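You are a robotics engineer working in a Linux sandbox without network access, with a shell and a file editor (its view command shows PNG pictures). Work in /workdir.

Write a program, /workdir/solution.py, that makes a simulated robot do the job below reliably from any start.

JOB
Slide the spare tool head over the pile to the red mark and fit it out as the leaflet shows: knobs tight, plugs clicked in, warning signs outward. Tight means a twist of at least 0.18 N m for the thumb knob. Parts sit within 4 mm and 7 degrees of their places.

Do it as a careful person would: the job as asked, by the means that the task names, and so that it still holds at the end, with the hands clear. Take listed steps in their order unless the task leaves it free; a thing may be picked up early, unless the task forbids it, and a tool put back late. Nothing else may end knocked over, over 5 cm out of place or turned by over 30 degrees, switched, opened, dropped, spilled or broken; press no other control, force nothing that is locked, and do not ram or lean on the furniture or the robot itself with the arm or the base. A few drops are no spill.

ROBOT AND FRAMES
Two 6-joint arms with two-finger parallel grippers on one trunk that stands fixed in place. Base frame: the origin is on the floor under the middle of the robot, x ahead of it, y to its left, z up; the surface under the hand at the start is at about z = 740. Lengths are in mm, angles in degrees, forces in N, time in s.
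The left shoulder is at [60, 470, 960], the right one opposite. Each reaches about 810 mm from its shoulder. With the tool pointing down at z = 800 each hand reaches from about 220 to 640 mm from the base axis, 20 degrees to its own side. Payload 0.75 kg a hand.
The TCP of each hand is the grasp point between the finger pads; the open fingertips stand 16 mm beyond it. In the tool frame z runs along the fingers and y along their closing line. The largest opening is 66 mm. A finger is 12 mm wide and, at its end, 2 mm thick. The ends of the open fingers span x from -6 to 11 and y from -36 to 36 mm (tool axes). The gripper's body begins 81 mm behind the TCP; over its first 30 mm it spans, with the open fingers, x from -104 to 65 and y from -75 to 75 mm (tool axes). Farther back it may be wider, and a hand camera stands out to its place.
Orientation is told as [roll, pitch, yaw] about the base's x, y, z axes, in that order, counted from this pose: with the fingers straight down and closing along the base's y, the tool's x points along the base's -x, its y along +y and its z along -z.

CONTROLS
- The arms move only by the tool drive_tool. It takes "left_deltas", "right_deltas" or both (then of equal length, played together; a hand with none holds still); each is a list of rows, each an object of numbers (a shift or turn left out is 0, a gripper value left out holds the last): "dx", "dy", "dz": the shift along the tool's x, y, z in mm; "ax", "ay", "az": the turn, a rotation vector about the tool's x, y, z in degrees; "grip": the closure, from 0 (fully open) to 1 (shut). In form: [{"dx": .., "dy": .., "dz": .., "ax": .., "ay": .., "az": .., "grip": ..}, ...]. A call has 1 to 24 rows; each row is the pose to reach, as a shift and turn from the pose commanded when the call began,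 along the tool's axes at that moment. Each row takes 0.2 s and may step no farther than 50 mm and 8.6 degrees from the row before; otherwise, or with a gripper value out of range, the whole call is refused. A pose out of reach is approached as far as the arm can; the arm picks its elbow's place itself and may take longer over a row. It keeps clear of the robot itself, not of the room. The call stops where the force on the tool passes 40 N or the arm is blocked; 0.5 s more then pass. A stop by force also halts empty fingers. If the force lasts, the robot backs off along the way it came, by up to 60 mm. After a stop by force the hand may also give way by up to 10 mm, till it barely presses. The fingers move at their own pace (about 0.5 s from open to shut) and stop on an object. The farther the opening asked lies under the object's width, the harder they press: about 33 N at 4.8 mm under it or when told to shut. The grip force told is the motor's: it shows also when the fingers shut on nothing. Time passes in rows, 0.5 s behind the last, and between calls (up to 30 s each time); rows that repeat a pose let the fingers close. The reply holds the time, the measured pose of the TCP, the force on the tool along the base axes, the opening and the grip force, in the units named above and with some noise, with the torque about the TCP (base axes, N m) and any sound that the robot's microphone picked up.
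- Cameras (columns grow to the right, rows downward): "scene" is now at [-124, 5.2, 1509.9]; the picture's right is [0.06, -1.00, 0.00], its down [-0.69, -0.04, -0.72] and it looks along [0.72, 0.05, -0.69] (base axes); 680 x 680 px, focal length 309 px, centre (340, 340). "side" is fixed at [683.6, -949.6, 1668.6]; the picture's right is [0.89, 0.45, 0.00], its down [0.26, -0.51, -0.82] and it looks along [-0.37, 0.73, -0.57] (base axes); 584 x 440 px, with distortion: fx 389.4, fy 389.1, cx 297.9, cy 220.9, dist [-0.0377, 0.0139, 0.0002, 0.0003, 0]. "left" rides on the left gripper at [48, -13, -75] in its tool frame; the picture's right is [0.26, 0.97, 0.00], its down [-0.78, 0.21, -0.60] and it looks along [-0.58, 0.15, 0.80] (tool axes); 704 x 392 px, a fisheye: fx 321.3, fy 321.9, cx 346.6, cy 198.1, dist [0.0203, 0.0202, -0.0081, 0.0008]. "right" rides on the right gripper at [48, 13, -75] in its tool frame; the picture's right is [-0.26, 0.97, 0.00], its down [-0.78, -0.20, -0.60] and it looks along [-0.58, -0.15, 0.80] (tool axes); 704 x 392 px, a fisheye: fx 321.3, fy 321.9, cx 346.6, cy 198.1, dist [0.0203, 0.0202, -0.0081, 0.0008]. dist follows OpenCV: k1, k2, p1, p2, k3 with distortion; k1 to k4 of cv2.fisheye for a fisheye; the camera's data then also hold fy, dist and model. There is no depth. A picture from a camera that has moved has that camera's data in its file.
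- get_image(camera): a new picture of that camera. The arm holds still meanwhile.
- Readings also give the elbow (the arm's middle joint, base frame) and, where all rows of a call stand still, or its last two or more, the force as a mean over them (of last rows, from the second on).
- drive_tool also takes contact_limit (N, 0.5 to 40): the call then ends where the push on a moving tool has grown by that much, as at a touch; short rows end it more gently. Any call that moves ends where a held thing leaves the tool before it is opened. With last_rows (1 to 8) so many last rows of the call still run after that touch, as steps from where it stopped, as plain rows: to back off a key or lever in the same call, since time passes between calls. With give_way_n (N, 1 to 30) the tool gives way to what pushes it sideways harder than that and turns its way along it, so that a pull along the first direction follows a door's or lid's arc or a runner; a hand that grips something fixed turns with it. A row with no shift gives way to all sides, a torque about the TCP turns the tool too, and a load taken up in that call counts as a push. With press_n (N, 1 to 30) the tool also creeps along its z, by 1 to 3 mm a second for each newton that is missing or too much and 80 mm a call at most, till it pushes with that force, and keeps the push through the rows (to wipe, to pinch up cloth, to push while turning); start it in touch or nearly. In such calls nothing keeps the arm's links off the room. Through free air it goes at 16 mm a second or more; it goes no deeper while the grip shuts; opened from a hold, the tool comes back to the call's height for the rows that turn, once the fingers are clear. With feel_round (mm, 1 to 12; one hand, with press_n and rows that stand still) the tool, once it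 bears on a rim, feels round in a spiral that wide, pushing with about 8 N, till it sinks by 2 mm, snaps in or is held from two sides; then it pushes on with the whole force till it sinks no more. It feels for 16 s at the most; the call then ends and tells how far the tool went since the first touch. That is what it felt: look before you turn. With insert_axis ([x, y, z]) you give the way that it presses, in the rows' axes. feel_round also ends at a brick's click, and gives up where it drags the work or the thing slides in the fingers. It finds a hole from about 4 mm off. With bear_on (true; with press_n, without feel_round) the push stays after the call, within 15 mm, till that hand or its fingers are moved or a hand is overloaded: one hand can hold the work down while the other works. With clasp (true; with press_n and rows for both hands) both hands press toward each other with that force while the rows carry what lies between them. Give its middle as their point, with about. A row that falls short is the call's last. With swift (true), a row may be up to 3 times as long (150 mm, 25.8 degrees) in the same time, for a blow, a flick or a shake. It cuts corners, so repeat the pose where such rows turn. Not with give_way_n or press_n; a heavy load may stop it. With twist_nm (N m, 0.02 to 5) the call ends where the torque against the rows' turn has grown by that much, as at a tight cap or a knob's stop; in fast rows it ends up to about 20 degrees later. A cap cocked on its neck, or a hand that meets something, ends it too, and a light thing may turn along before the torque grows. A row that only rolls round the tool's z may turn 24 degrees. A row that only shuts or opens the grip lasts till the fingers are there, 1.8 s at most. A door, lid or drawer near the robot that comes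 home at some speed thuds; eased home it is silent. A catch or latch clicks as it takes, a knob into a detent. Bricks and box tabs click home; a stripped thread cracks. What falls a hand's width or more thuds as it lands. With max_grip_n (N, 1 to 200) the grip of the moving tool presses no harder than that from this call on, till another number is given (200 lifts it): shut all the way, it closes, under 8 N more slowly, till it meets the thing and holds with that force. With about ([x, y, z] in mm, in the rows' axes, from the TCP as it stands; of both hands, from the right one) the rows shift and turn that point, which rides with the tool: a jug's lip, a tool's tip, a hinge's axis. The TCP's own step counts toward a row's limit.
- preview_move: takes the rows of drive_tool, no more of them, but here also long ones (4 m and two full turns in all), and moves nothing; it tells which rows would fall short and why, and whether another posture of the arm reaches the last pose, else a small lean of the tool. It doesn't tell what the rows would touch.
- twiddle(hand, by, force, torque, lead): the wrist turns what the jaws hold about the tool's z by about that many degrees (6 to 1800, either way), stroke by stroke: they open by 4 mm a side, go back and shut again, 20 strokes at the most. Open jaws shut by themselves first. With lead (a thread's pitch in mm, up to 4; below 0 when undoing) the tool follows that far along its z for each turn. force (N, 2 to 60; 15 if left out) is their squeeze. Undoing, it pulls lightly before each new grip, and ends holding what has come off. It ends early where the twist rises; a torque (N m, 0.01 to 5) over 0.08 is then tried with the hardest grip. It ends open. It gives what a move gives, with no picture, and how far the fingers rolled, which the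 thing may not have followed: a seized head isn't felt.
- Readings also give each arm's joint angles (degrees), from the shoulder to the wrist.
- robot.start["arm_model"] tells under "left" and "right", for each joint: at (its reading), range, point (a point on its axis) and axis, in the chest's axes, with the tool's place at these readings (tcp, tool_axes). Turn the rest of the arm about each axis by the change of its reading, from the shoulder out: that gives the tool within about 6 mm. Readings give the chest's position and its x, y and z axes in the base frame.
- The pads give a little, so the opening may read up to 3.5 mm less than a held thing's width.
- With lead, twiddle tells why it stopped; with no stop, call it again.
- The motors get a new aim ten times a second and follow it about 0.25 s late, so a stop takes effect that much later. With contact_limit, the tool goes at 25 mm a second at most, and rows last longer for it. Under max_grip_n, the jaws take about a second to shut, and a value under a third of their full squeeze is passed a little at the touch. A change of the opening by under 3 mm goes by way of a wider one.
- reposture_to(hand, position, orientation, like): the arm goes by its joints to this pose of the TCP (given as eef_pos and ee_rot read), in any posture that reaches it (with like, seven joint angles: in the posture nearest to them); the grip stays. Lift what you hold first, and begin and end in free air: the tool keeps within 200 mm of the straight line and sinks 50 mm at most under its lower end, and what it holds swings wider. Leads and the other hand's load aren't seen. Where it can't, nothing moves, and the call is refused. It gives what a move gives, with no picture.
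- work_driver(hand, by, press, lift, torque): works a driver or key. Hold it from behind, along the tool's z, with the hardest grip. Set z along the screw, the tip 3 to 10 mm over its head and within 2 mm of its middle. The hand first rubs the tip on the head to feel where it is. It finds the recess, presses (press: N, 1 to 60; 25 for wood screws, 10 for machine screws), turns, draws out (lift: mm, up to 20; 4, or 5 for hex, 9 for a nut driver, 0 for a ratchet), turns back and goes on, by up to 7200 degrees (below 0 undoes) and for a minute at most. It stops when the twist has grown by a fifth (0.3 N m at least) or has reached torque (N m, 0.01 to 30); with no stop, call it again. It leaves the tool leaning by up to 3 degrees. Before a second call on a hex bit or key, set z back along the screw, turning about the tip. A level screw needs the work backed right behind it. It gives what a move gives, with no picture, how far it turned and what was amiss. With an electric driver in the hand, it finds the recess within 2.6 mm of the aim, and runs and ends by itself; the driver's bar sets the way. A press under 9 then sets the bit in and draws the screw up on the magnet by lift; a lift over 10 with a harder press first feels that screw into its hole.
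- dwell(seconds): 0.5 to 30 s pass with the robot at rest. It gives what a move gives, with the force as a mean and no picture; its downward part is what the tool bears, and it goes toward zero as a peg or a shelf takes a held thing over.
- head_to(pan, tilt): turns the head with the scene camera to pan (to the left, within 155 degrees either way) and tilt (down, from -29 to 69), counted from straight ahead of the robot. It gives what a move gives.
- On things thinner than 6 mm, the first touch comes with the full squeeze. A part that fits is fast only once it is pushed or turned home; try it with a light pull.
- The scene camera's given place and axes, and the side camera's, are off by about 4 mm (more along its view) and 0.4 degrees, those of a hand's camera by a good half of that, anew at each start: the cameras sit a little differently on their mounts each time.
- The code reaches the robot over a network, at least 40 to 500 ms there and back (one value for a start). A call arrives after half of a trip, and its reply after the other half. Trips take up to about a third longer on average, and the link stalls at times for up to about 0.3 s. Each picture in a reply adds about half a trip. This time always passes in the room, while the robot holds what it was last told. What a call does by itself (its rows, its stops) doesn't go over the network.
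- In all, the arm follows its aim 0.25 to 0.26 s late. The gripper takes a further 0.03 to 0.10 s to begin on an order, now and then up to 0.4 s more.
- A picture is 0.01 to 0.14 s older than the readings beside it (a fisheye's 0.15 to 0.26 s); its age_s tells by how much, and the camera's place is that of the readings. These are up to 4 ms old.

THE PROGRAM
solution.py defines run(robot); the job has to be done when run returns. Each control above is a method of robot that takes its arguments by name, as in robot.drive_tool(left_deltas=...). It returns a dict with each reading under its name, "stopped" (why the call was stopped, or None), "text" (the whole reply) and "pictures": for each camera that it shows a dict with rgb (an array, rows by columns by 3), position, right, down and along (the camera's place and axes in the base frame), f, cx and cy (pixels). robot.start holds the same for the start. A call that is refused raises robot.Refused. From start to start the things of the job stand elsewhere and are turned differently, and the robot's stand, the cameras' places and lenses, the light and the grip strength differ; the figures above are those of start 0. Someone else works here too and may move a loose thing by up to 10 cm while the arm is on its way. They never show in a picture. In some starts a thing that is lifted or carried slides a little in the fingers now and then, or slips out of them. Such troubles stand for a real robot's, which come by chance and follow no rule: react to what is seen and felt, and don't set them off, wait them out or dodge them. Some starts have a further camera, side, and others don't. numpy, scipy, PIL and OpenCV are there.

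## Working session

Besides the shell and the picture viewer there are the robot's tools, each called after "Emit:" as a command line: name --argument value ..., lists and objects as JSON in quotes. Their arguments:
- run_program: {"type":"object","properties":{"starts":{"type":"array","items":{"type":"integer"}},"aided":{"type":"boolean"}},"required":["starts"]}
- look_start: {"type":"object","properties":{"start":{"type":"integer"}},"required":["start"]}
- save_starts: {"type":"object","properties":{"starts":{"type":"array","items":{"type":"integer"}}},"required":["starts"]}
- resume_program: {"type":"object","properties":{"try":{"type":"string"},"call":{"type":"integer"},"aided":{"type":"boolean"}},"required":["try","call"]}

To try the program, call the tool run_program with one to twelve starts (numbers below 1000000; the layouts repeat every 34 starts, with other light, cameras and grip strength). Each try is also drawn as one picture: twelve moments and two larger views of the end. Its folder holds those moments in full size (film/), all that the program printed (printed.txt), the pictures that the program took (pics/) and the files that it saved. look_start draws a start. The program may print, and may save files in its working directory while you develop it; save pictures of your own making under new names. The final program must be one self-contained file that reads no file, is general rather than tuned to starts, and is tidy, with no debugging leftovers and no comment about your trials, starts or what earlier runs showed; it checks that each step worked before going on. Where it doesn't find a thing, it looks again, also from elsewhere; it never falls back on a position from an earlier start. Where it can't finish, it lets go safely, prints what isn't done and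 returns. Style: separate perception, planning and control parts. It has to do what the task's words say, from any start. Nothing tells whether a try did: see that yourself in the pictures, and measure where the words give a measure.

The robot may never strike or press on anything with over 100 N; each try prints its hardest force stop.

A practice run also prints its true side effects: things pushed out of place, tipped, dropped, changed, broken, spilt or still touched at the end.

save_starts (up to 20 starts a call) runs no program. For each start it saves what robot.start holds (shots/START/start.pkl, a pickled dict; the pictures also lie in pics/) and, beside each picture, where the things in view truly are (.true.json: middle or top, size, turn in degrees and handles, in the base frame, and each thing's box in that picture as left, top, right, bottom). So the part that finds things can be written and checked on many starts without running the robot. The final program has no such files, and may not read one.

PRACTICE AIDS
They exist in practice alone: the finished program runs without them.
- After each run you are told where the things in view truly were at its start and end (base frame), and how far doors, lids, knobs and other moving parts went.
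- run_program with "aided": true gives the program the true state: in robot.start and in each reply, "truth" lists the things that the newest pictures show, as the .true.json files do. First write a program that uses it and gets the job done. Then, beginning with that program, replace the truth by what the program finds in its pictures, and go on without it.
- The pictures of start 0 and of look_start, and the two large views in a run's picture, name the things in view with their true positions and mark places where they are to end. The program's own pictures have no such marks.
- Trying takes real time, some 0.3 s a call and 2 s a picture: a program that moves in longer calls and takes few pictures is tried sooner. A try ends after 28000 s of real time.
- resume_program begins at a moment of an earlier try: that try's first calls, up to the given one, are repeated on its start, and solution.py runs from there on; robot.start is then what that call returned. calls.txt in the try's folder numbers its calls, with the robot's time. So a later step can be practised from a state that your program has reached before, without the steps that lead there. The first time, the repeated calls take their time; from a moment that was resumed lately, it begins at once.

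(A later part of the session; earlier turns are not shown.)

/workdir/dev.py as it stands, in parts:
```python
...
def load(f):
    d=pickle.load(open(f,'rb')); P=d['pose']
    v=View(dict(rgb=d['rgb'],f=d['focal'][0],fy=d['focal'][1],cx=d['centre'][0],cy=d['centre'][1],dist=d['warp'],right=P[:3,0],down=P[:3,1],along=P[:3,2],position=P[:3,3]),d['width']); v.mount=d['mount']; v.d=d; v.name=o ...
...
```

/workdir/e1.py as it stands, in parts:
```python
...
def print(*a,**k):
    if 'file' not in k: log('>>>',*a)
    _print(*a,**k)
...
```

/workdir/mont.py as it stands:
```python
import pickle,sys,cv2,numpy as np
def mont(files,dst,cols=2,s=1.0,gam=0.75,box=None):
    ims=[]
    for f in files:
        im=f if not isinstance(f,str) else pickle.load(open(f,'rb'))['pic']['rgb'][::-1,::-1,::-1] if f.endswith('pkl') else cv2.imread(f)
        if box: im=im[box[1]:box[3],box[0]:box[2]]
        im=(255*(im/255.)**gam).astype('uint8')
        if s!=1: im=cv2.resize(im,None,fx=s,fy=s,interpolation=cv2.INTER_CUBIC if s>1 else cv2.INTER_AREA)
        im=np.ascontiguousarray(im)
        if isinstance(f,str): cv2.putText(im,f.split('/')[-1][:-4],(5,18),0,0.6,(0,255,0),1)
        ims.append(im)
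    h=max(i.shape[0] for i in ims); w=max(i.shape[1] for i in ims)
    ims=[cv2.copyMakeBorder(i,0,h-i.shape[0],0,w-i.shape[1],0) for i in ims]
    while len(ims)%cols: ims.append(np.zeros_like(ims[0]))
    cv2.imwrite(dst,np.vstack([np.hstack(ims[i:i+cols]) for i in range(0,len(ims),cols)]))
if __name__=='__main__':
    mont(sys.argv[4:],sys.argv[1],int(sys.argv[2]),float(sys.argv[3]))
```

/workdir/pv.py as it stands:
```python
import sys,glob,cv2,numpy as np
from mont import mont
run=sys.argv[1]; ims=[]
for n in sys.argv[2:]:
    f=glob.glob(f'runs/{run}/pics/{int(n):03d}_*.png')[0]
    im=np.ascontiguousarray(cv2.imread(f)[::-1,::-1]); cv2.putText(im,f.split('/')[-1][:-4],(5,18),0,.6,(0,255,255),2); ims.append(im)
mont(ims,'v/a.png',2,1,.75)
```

```bash
cd /workdir; ls runs/061_start773/pics | grep png | sort -n | tail -45 | tr '\n' ' '; echo; ls runs/061_start771/pics | grep png | sort -n | tail -125 | tr '\n' ' '; python - <<'EOF'
import json
d=json.load(open('/workdir/shots/685/pics/000_scene.true.json'))
for t in (d if isinstance(d,list) else d.get('things',d)):
    if 'guide' in str(t.get('name')) or 'guard' in str(t.get('name')): print(t)
EOF
```

```text
809_right.png 813_right.png 817_right.png 820_right.png 822_right.png 824_right.png 827_right.png 831_right.png 836_right.png 843_right.png 846_right.png 849_right.png 851_right.png 857_right.png 860_right.png 862_right.png 874_left.png 876_left.png 888_left.png 890_left.png 892_left.png 897_right.png 899_right.png 910_right.png 916_right.png 918_right.png 920_right.png 924_right.png 926_right.png 935_right.png 937_right.png 939_right.png 950_left.png 953_left.png 965_left.png 967_left.png 969_left.png 972_left.png 974_left.png 981_left.png 983_left.png 987_left.png 992_left.png 999_left.png 1003_right.png 
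165_right.png 169_right.png 171_right.png 176_right.png 178_right.png 183_right.png 188_right.png 192_right.png 195_right.png 199_right.png 209_right.png 218_right.png 227_right.png 236_right.png 245_right.png 254_right.png 269_right.png 280_right.png 282_right.png 290_right.png 292_right.png 296_right.png 302_right.png 306_right.png 309_right.png 312_right.png 324_right.png 336_right.png 346_right.png 358_right.png 370_right.png 381_right.png 402_right.png 417_left.png 419_left.png 426_left.png 429_left.png 433_left.png 438_left.png 445_left.png 447_left.png 449_left.png 455_left.png 457_left.png 469_right.png 471_right.png 477_right.png 479_right.png 483_right.png 488_right.png 496_right.png 500_left.png 502_left.png 508_left.png 510_left.png 514_left.png 519_left.png 527_left.png 532_right.png 534_right.png 540_right.png 548_right.png 550_right.png 552_right.png 557_left.png 559_left.png 561_left.png 563_left.png 565_left.png 568_left.png 571_right.png 573_right.png 575_right.png 577_right.png 580_right.png 582_right.png 586_left.png 588_left.png 590_left.png 594_right.png 596_right.png 598_right.png 600_right.png 602_right.png 604_right.png 607_left.png 609_left.png 612_left.png 616_left.png 618_left.png 620_left.png 624_right.png 626_right.png 628_right.png 633_left.png 635_left.png 638_left.png 642_right.png 644_right.png 646_right.png 650_left.png 652_left.png 654_left.png 656_left.png 658_left.png 660_left.png 664_right.png 666_right.png 668_right.png 672_left.png 674_left.png 676_left.png 679_right.png 681_right.png 683_right.png 686_right.png 689_right.png 692_right.png 695_left.png 698_left.png 700_left.png 702_left.png 704_left.png 706_left.png 709_right.png {'name': 'rear guide', 'centre': [495.0, -240.0, 777.0], 'size': [26.0, 18.0, 74.0], 'yaw': -90.0, 'tilt':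 0, 'foot_top_z': [740.0, 814.0], 'box': [369, 438, 387, 480]}
{'name': 'rear guide', 'centre': [495.0, -330.0, 777.0], 'size': [26.0, 18.0, 74.0], 'yaw': -90.0, 'tilt': 0, 'foot_top_z': [740.0, 814.0], 'box': [336, 466, 356, 512]}
{'name': 'sucker guard', 'centre': [565.0, -285.0, 764.0], 'size': [90.0, 4.0, 48.0], 'yaw': -90.0, 'tilt': 0, 'foot_top_z': [740.0, 788.0], 'box': [389, 472, 421, 526]}
```

View /workdir/runs/061_start773/film.png

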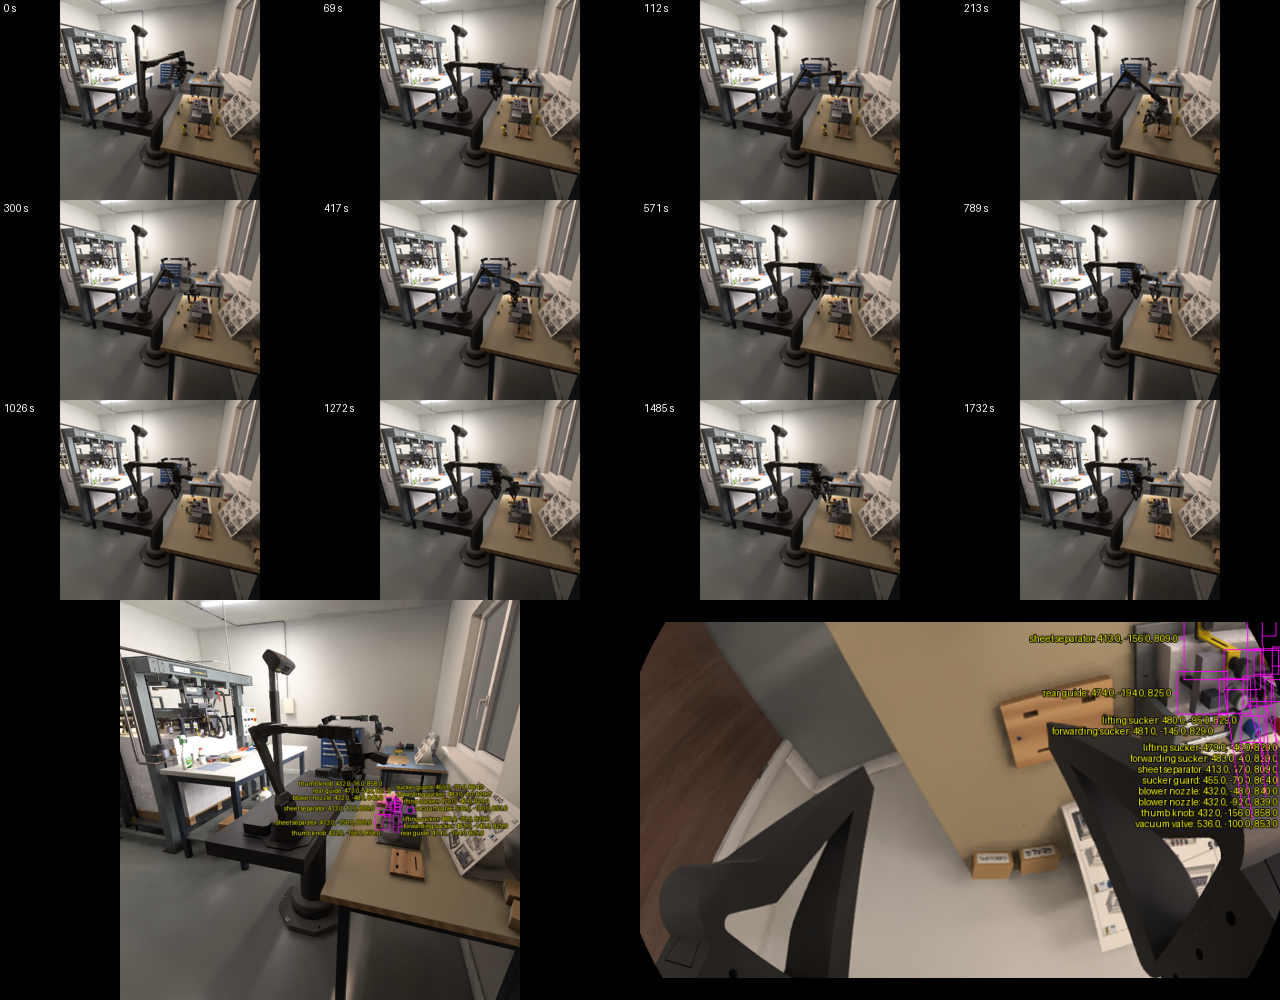

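```bash
cd /workdir && cmp solution.py solution_060.py && echo same && wc -l solution.py && ls runs | tail -20 && python pv.py 061_start773 953 969 992 999
```

```text
same
3216 solution.py
057_start688
057_start690
057_start693
059_start686
060_start719
060_start720
060_start728
060_start729
060_start730
060_start732
060_start733
060_start736
061_start748
061_start759
061_start771
061_start772
061_start773
061_start774
061_start775
061_start778
```

View /workdir/v/a.png

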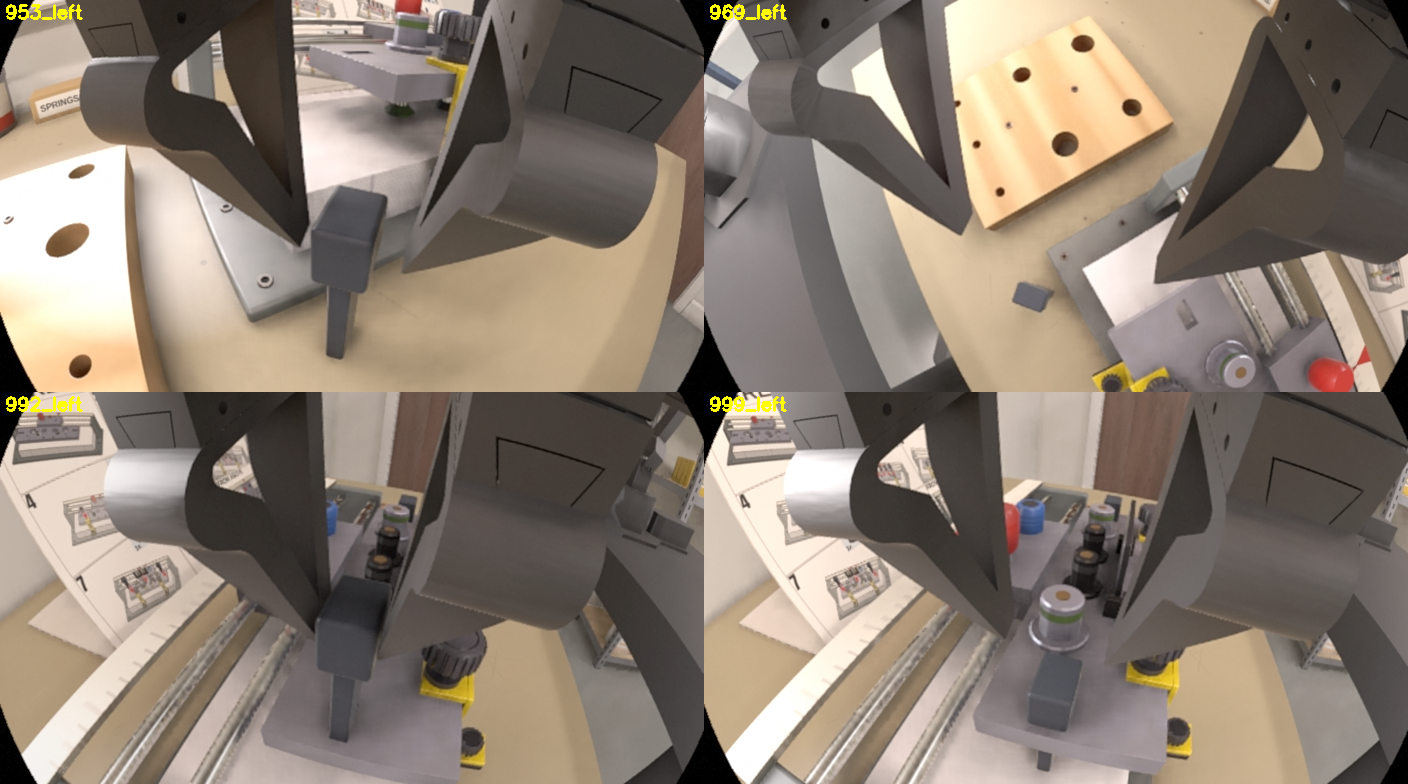

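```bash
cd /workdir && ls runs | sed 's/.*start//' | sort -n | uniq | tr '\n' ' '; echo
```

```text
0 1 2 3 4 5 6 7 8 9 10 11 12 13 14 15 16 17 18 19 20 21 22 23 24 25 26 27 28 29 30 31 32 33 34 35 36 37 38 39 40 41 42 43 45 46 48 51 62 63 66 67 68 72 75 79 80 113 140 143 148 153 204 224 249 300 417 531 681 682 683 685 686 688 690 693 719 720 728 729 730 732 733 736 748 759 771 772 773 774 775 778 
```

Emit:
run_program --starts '[833,836,837,844,845,847]'

```text
start 833: the program ran to its end; ended at 1381 s after 806 calls; force stops 0; side effects: none; picture: runs/062_start833/film.png
truly, at the start (base frame, mm): lifting sucker middle [323.0, 140.0, 777.0], turned -95.0 degrees; forwarding sucker middle [599.0, 274.0, 777.0], turned -18.0 degrees; sheet separator middle [642.0, -274.0, 774.0], turned -157.0 degrees; rear guide middle [495.0, -290.0, 777.0], turned -90.0 degrees; lifting sucker middle [377.0, 204.0, 777.0], turned 155.0 degrees; forwarding sucker middle [383.0, 5.0, 777.0], turned -114.0 degrees; sheet separator middle [295.0, -420.0, 774.0], turned 3.0 degrees; rear guide middle [495.0, -380.0, 777.0], turned -90.0 degrees; sucker guard middle [565.0, -335.0, 764.0], turned -90.0 degrees; blower nozzle middle [353.0, 362.0, 766.0], turned 19.0 degrees; thumb knob middle [299.0, -274.0, 754.0], turned -80.0 degrees; blower nozzle middle [356.0, 85.0, 763.0], turned 113.0 degrees; thumb knob middle [386.0, -365.0, 754.0], turned 179.0 degrees; vacuum valve middle [477.0, 186.0, 771.0], turned 84.0 degrees; spare tool head middle [489.0, 21.0, 836.0], slid to 0.0 (shut 0.0, open 40.0)
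truly, at the end (base frame, mm): lifting sucker middle [481.0, -43.0, 829.0], turned -135.0 degrees; forwarding sucker middle [481.0, 55.0, 829.0], turned -38.0 degrees; sheet separator middle [414.0, 65.0, 809.0], turned -90.0 degrees; rear guide middle [475.0, -142.0, 825.0], turned -90.0 degrees; lifting sucker middle [481.0, 5.0, 829.0], turned 145.0 degrees; forwarding sucker middle [481.0, -95.0, 829.0], turned -99.0 degrees; sheet separator middle [413.0, -105.0, 809.0], turned -90.0 degrees; rear guide middle [473.0, 104.0, 825.0], turned -90.0 degrees; sucker guard middle [454.0, -21.0, 864.0], turned -90.0 degrees; blower nozzle middle [432.0, 2.0, 839.0], turned -20.0 degrees; thumb knob middle [432.0, -106.0, 858.0], turned -102.0 degrees; blower nozzle middle [432.0, -42.0, 840.0], turned 82.0 degrees; thumb knob middle [432.0, 66.0, 858.0], turned -112.0 degrees; vacuum valve middle [536.0, -50.0, 853.0], turned 145.0 degrees
truly, parts that move: spare tool head slides from 0 (shut) to 40 (open) mm: 0 at the start, 0 to 41.3 on the way, 39.8 at the end
Trying again: the forwarding sucker slipped out of the right hand.
Trying again: the forwarding sucker slipped out of the right hand.
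Trying again: the rear guide slipped out of the right hand.
The head stands at the mark and is fitted out.

start 836: the program ran to its end; ended at 1438 s after 771 calls; force stops 0; side effects: none; picture: runs/062_start836/film.png
truly, at the start (base frame, mm): lifting sucker middle [369.0, 483.0, 777.0], turned 155.0 degrees; forwarding sucker middle [310.0, 383.0, 777.0], turned 80.0 degrees; sheet separator middle [472.0, -483.0, 774.0], turned -2.0 degrees; rear guide middle [495.0, -290.0, 777.0], turned -90.0 degrees; lifting sucker middle [380.0, 135.0, 777.0], turned 157.0 degrees; forwarding sucker middle [341.0, 72.0, 777.0], turned -142.0 degrees; sheet separator middle [335.0, -307.0, 774.0], turned -33.0 degrees; rear guide middle [495.0, -380.0, 777.0], turned -90.0 degrees; sucker guard middle [565.0, -335.0, 764.0], turned -90.0 degrees; blower nozzle middle [722.0, 293.0, 763.0], turned 44.0 degrees; thumb knob middle [342.0, -193.0, 754.0], turned 53.0 degrees; blower nozzle middle [333.0, 211.0, 763.0], turned 57.0 degrees; thumb knob middle [302.0, -383.0, 754.0], turned 129.0 degrees; vacuum valve middle [453.0, 500.0, 761.0], turned 131.0 degrees; spare tool head middle [489.0, 21.0, 836.0], slid to 0.0 (shut 0.0, open 40.0)
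truly, at the end (base frame, mm): lifting sucker middle [481.0, 2.0, 829.0], turned 47.0 degrees; forwarding sucker middle [482.0, 53.0, 829.0], turned 140.0 degrees; sheet separator middle [414.0, 64.0, 809.0], turned -90.0 degrees; rear guide middle [474.0, -145.0, 825.0], turned -90.0 degrees; lifting sucker middle [480.0, -46.0, 829.0], turned 136.0 degrees; forwarding sucker middle [481.0, -96.0, 829.0], turned -162.0 degrees; sheet separator middle [413.0, -106.0, 809.0], turned -90.0 degrees; rear guide middle [475.0, 101.0, 825.0], turned -90.0 degrees; sucker guard middle [455.0, -20.0, 864.0], turned -90.0 degrees; blower nozzle middle [432.0, -43.0, 839.0], turned -1.0 degrees; thumb knob middle [432.0, 65.0, 858.0], turned -22.0 degrees; blower nozzle middle [432.0, 1.0, 840.0], turned 117.0 degrees; thumb knob middle [432.0, -107.0, 858.0], turned 134.0 degrees; vacuum valve middle [536.0, -51.0, 854.0], turned -119.0 degrees
truly, parts that move: spare tool head slides from 0 (shut) to 40 (open) mm: 0 at the start, 0 to 41.2 on the way, 41.1 at the end
Trying again: the sheet separator slipped out of the right hand.
The head stands at the mark and is fitted out.

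start 837: the program ran to its end; ended at 1280 s after 816 calls; force stops 0; side effects: none; picture: runs/062_start837/film.png
truly, at the start (base frame, mm): lifting sucker middle [361.0, 89.0, 777.0], turned 111.0 degrees; forwarding sucker middle [383.0, 427.0, 777.0], turned -78.0 degrees; sheet separator middle [299.0, -131.0, 774.0], turned 94.0 degrees; rear guide middle [495.0, -340.0, 777.0], turned -90.0 degrees; lifting sucker middle [507.0, 188.0, 777.0], turned -158.0 degrees; forwarding sucker middle [675.0, 190.0, 777.0], turned -4.0 degrees; sheet separator middle [376.0, -64.0, 774.0], turned -103.0 degrees; rear guide middle [495.0, -430.0, 777.0], turned -90.0 degrees; sucker guard middle [565.0, -385.0, 764.0], turned -90.0 degrees; blower nozzle middle [345.0, 195.0, 763.0], turned 155.0 degrees; thumb knob middle [618.0, -507.0, 754.0], turned -49.0 degrees; blower nozzle middle [321.0, 44.0, 763.0], turned -105.0 degrees; thumb knob middle [340.0, -336.0, 754.0], turned -48.0 degrees; vacuum valve middle [651.0, 243.0, 761.0], turned -160.0 degrees; spare tool head middle [489.0, -29.0, 836.0], slid to 0.0 (shut 0.0, open 40.0)
truly, at the end (base frame, mm): lifting sucker middle [481.0, -94.0, 829.0], turned 92.0 degrees; forwarding sucker middle [483.0, -144.0, 829.0], turned -129.0 degrees; sheet separator middle [413.0, -155.0, 809.0], turned -90.0 degrees; rear guide middle [473.0, -193.0, 825.0], turned -90.0 degrees; lifting sucker middle [481.0, -46.0, 829.0], turned -98.0 degrees; forwarding sucker middle [481.0, 6.0, 829.0], turned 15.0 degrees; sheet separator middle [413.0, 16.0, 809.0], turned -91.0 degrees; rear guide middle [473.0, 53.0, 825.0], turned -90.0 degrees; sucker guard middle [454.0, -70.0, 864.0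], turned -90.0 degrees; blower nozzle middle [432.0, -91.0, 839.0], turned 66.0 degrees; thumb knob middle [432.0, 17.0, 858.0], turned -51.0 degrees; blower nozzle middle [432.0, -47.0, 839.0], turned -117.0 degrees; thumb knob middle [432.0, -155.0, 858.0], turned -82.0 degrees; vacuum valve middle [536.0, -99.0, 853.0], turned -120.0 degrees
truly, parts that move: spare tool head slides from 0 (shut) to 40 (open) mm: 0 at the start, 0 to 41.6 on the way, 39.4 at the end
Trying again: the lifting sucker was missed by the fingers.
The head stands at the mark and is fitted out.

start 844: the program ran to its end; ended at 3518 s after 1294 calls; force stops 1, the hardest at 40 N; side effects: head nozzle0 on the floor; head valve on the floor; picture: runs/062_start844/film.png
truly, at the start (base frame, mm): lifting sucker middle [740.0, 368.0, 777.0], turned -6.0 degrees; forwarding sucker middle [779.0, 460.0, 777.0], turned -122.0 degrees; sheet separator middle [690.0, -213.0, 774.0], turned -92.0 degrees; rear guide middle [545.0, -140.0, 777.0], turned -90.0 degrees; lifting sucker middle [579.0, 384.0, 777.0], turned 133.0 degrees; forwarding sucker middle [512.0, 650.0, 777.0], turned 173.0 degrees; sheet separator middle [353.0, -105.0, 774.0], turned -64.0 degrees; rear guide middle [545.0, -230.0, 777.0], turned -90.0 degrees; sucker guard middle [615.0, -185.0, 764.0], turned -90.0 degrees; blower nozzle middle [359.0, 290.0, 763.0], turned 2.0 degrees; thumb knob middle [385.0, -185.0, 754.0], turned 138.0 degrees; blower nozzle middle [438.0, 304.0, 763.0], turned 120.0 degrees; thumb knob middle [432.0, -273.0, 754.0], turned 17.0 degrees; vacuum valve middle [482.0, 342.0, 762.0], turned -177.0 degrees; spare tool head middle [539.0, 171.0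, 836.0], slid to 0.0 (shut 0.0, open 40.0)
truly, at the end (base frame, mm): lifting sucker middle [529.0, 106.0, 829.0], turned 4.0 degrees; forwarding sucker middle [531.0, 57.0, 829.0], turned 158.0 degrees; sheet separator middle [419.0, 234.0, 753.0], turned -86.0 degrees; rear guide middle [545.0, -140.0, 777.0], turned -90.0 degrees; lifting sucker middle [529.0, 155.0, 829.0], turned 161.0 degrees; forwarding sucker middle [531.0, 205.0, 829.0], turned 110.0 degrees; sheet separator middle [463.0, 215.0, 809.0], turned -90.0 degrees; rear guide middle [545.0, -230.0, 777.0], turned -90.0 degrees; sucker guard middle [615.0, -185.0, 764.0], turned -90.0 degrees; blower nozzle middle [439.0, 179.0, 8.0], turned 59.0 degrees; thumb knob middle [482.0, 44.0, 858.0], turned -153.0 degrees; blower nozzle middle [482.0, 108.0, 840.0], turned 103.0 degrees; thumb knob middle [482.0, 216.0, 858.0], turned 25.0 degrees
truly, parts that move: spare tool head slides from 0 (shut) to 40 (open) mm: 0 at the start, 0 to 41 on the way, 40 at the end
Trying again: the sheet separator slipped out of the left hand.
Trying again: the sheet separator has slid too far in the fingers.
Trying again: the vacuum valve was missed by the fingers.
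Trying again: the vacuum valve is not where it was.
Trying again: the blower nozzle slipped out of the left hand.
Trying again: the blower nozzle is not where it was.
Trying again: the blower nozzle is not where it was.
Trying again: the blower nozzle is not where it was.
Not done: 1 x vacuum valve not fitted; 1 x blower nozzle not fitted; 1 x sucker guard not fitted; 2 x rear guide not fitted.

start 845: the program ran to its end; ended at 1345 s after 717 calls; force stops 0; side effects: none; picture: runs/062_start845/film.png
truly, at the start (base frame, mm): lifting sucker middle [279.0, 267.0, 777.0], turned 40.0 degrees; forwarding sucker middle [311.0, 176.0, 777.0], turned 50.0 degrees; sheet separator middle [293.0, 84.0, 774.0], turned 157.0 degrees; rear guide middle [495.0, -290.0, 777.0], turned -90.0 degrees; lifting sucker middle [430.0, 504.0, 777.0], turned 179.0 degrees; forwarding sucker middle [376.0, 92.0, 777.0], turned -144.0 degrees; sheet separator middle [391.0, -485.0, 774.0], turned 39.0 degrees; rear guide middle [495.0, -380.0, 777.0], turned -90.0 degrees; sucker guard middle [565.0, -335.0, 764.0], turned -90.0 degrees; blower nozzle middle [447.0, 458.0, 763.0], turned 177.0 degrees; thumb knob middle [410.0, -326.0, 754.0], turned -93.0 degrees; blower nozzle middle [448.0, 242.0, 763.0], turned 33.0 degrees; thumb knob middle [324.0, -306.0, 754.0], turned 34.0 degrees; vacuum valve middle [732.0, 396.0, 761.0], turned 52.0 degrees; spare tool head middle [489.0, 21.0, 836.0], slid to 0.0 (shut 0.0, open 40.0)
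truly, at the end (base frame, mm): lifting sucker middle [480.0, 5.0, 829.0], turned 100.0 degrees; forwarding sucker middle [482.0, 54.0, 829.0], turned 60.0 degrees; sheet separator middle [413.0, 66.0, 809.0], turned -90.0 degrees; rear guide middle [475.0, -143.0, 825.0], turned -90.0 degrees; lifting sucker middle [480.0, -45.0, 829.0], turned 36.0 degrees; forwarding sucker middle [482.0, -95.0, 829.0], turned -164.0 degrees; sheet separator middle [414.0, -106.0, 809.0], turned -90.0 degrees; rear guide middle [473.0, 104.0, 825.0], turned -90.0 degrees; sucker guard middle [455.0, -21.0, 864.0], turned -90.0 degrees; blower nozzle middle [432.0, 2.0, 839.0], turned 107.0 degrees; thumb knob middle [432.0, 66.0, 858.0], turned -150.0 degrees; blower nozzle middle [432.0, -42.0, 840.0], turned 74.0 degrees; thumb knob middle [432.0, -106.0, 858.0], turned -1.0 degrees; vacuum valve middle [536.0, -50.0, 853.0], turned 12.0 degrees
truly, parts that move: spare tool head slides from 0 (shut) to 40 (open) mm: 0 at the start, 0 to 40.3 on the way, 40.2 at the end
The head stands at the mark and is fitted out.

start 847: the program ran to its end; ended at 1262 s after 773 calls; force stops 0; side effects: none; picture: runs/062_start847/film.png
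truly, at the start (base frame, mm): lifting sucker middle [303.0, 141.0, 777.0], turned -33.0 degrees; forwarding sucker middle [290.0, 313.0, 777.0], turned -116.0 degrees; sheet separator middle [307.0, 40.0, 774.0], turned -125.0 degrees; rear guide middle [495.0, -190.0, 777.0], turned -90.0 degrees; lifting sucker middle [367.0, 135.0, 777.0], turned 83.0 degrees; forwarding sucker middle [661.0, 306.0, 777.0], turned 157.0 degrees; sheet separator middle [729.0, -248.0, 774.0], turned -156.0 degrees; rear guide middle [495.0, -280.0, 777.0], turned -90.0 degrees; sucker guard middle [565.0, -235.0, 764.0], turned -90.0 degrees; blower nozzle middle [364.0, 304.0, 763.0], turned -34.0 degrees; thumb knob middle [322.0, -206.0, 754.0], turned 26.0 degrees; blower nozzle middle [660.0, 419.0, 763.0], turned -56.0 degrees; thumb knob middle [476.0, -375.0, 754.0], turned -75.0 degrees; vacuum valve middle [458.0, 284.0, 771.0], turned -126.0 degrees; spare tool head middle [489.0, 121.0, 836.0], slid to 0.0 (shut 0.0, open 40.0)
truly, at the end (base frame, mm): lifting sucker middle [479.0, 106.0, 829.0], turned -23.0 degrees; forwarding sucker middle [482.0, 155.0, 829.0], turned -126.0 degrees; sheet separator middle [413.0, 166.0, 809.0], turned -90.0 degrees; rear guide middle [474.0, -42.0, 825.0], turned -90.0 degrees; lifting sucker middle [481.0, 56.0, 829.0], turned 63.0 degrees; forwarding sucker middle [483.0, 8.0, 829.0], turned -138.0 degrees; sheet separator middle [413.0, -5.0, 809.0], turned -90.0 degrees; rear guide middle [475.0, 203.0, 825.0], turned -90.0 degrees; sucker guard middle [454.0, 81.0, 864.0], turned -90.0 degrees; blower nozzle middle [432.0, 103.0, 839.0], turned -85.0 degrees; thumb knob middle [432.0, -5.0, 858.0], turned -57.0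 degrees; blower nozzle middle [432.0, 59.0, 840.0], turned -96.0 degrees; thumb knob middle [432.0, 167.0, 858.0], turned -167.0 degrees; vacuum valve middle [536.0, 51.0, 853.0], turned -107.0 degrees
truly, parts that move: spare tool head slides from 0 (shut) to 40 (open) mm: 0 at the start, 0 to 42.4 on the way, 38.9 at the end
Trying again: the forwarding sucker slipped out of the left hand.
The head stands at the mark and is fitted out.
```

```bash
cd /workdir && cmp solution.py solution_060.py && echo same
```

```text
same
```

View /workdir/runs/062_start844/film.png

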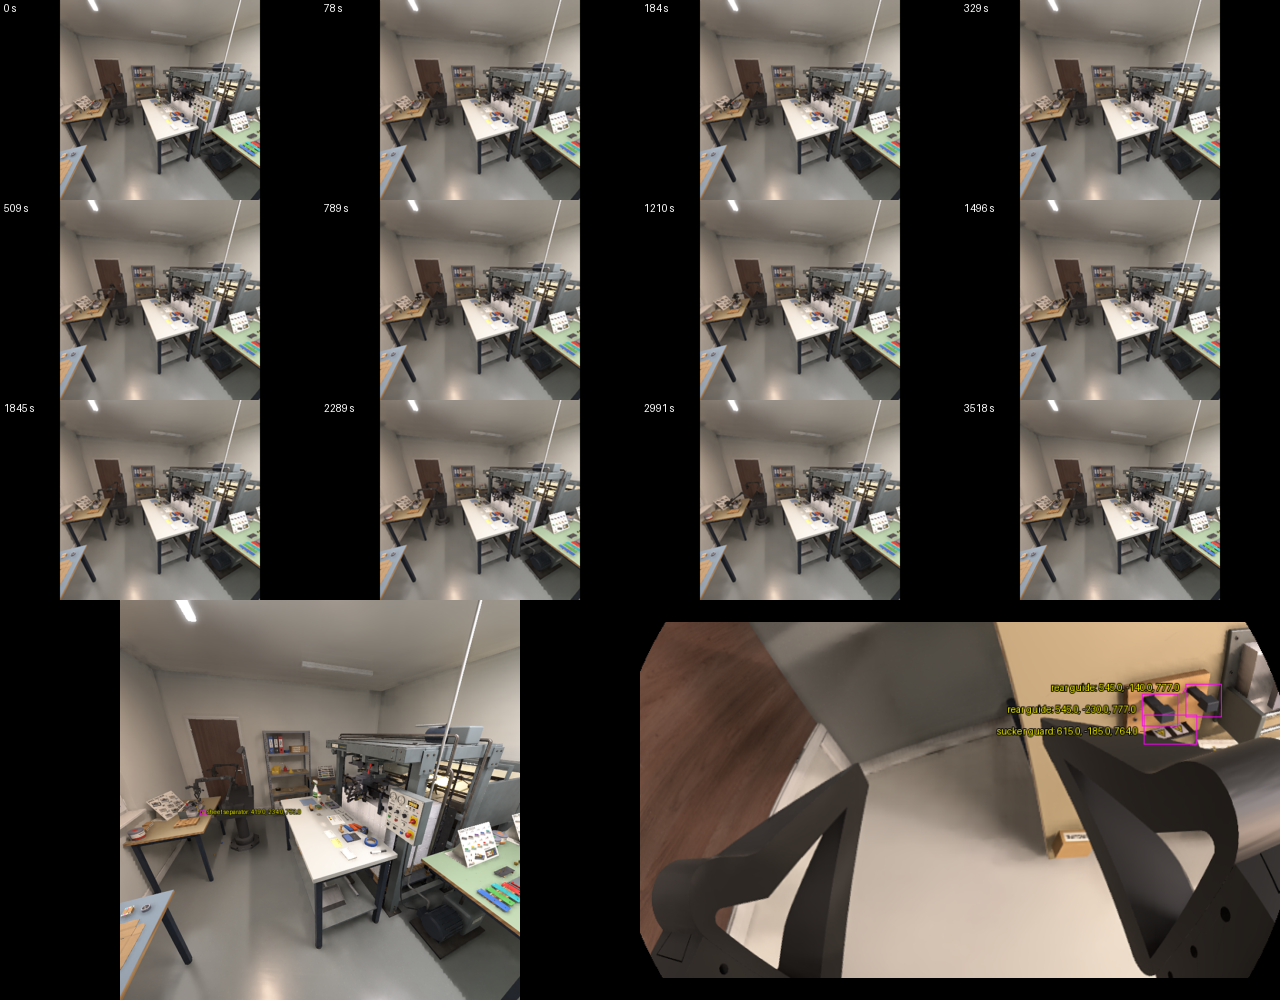

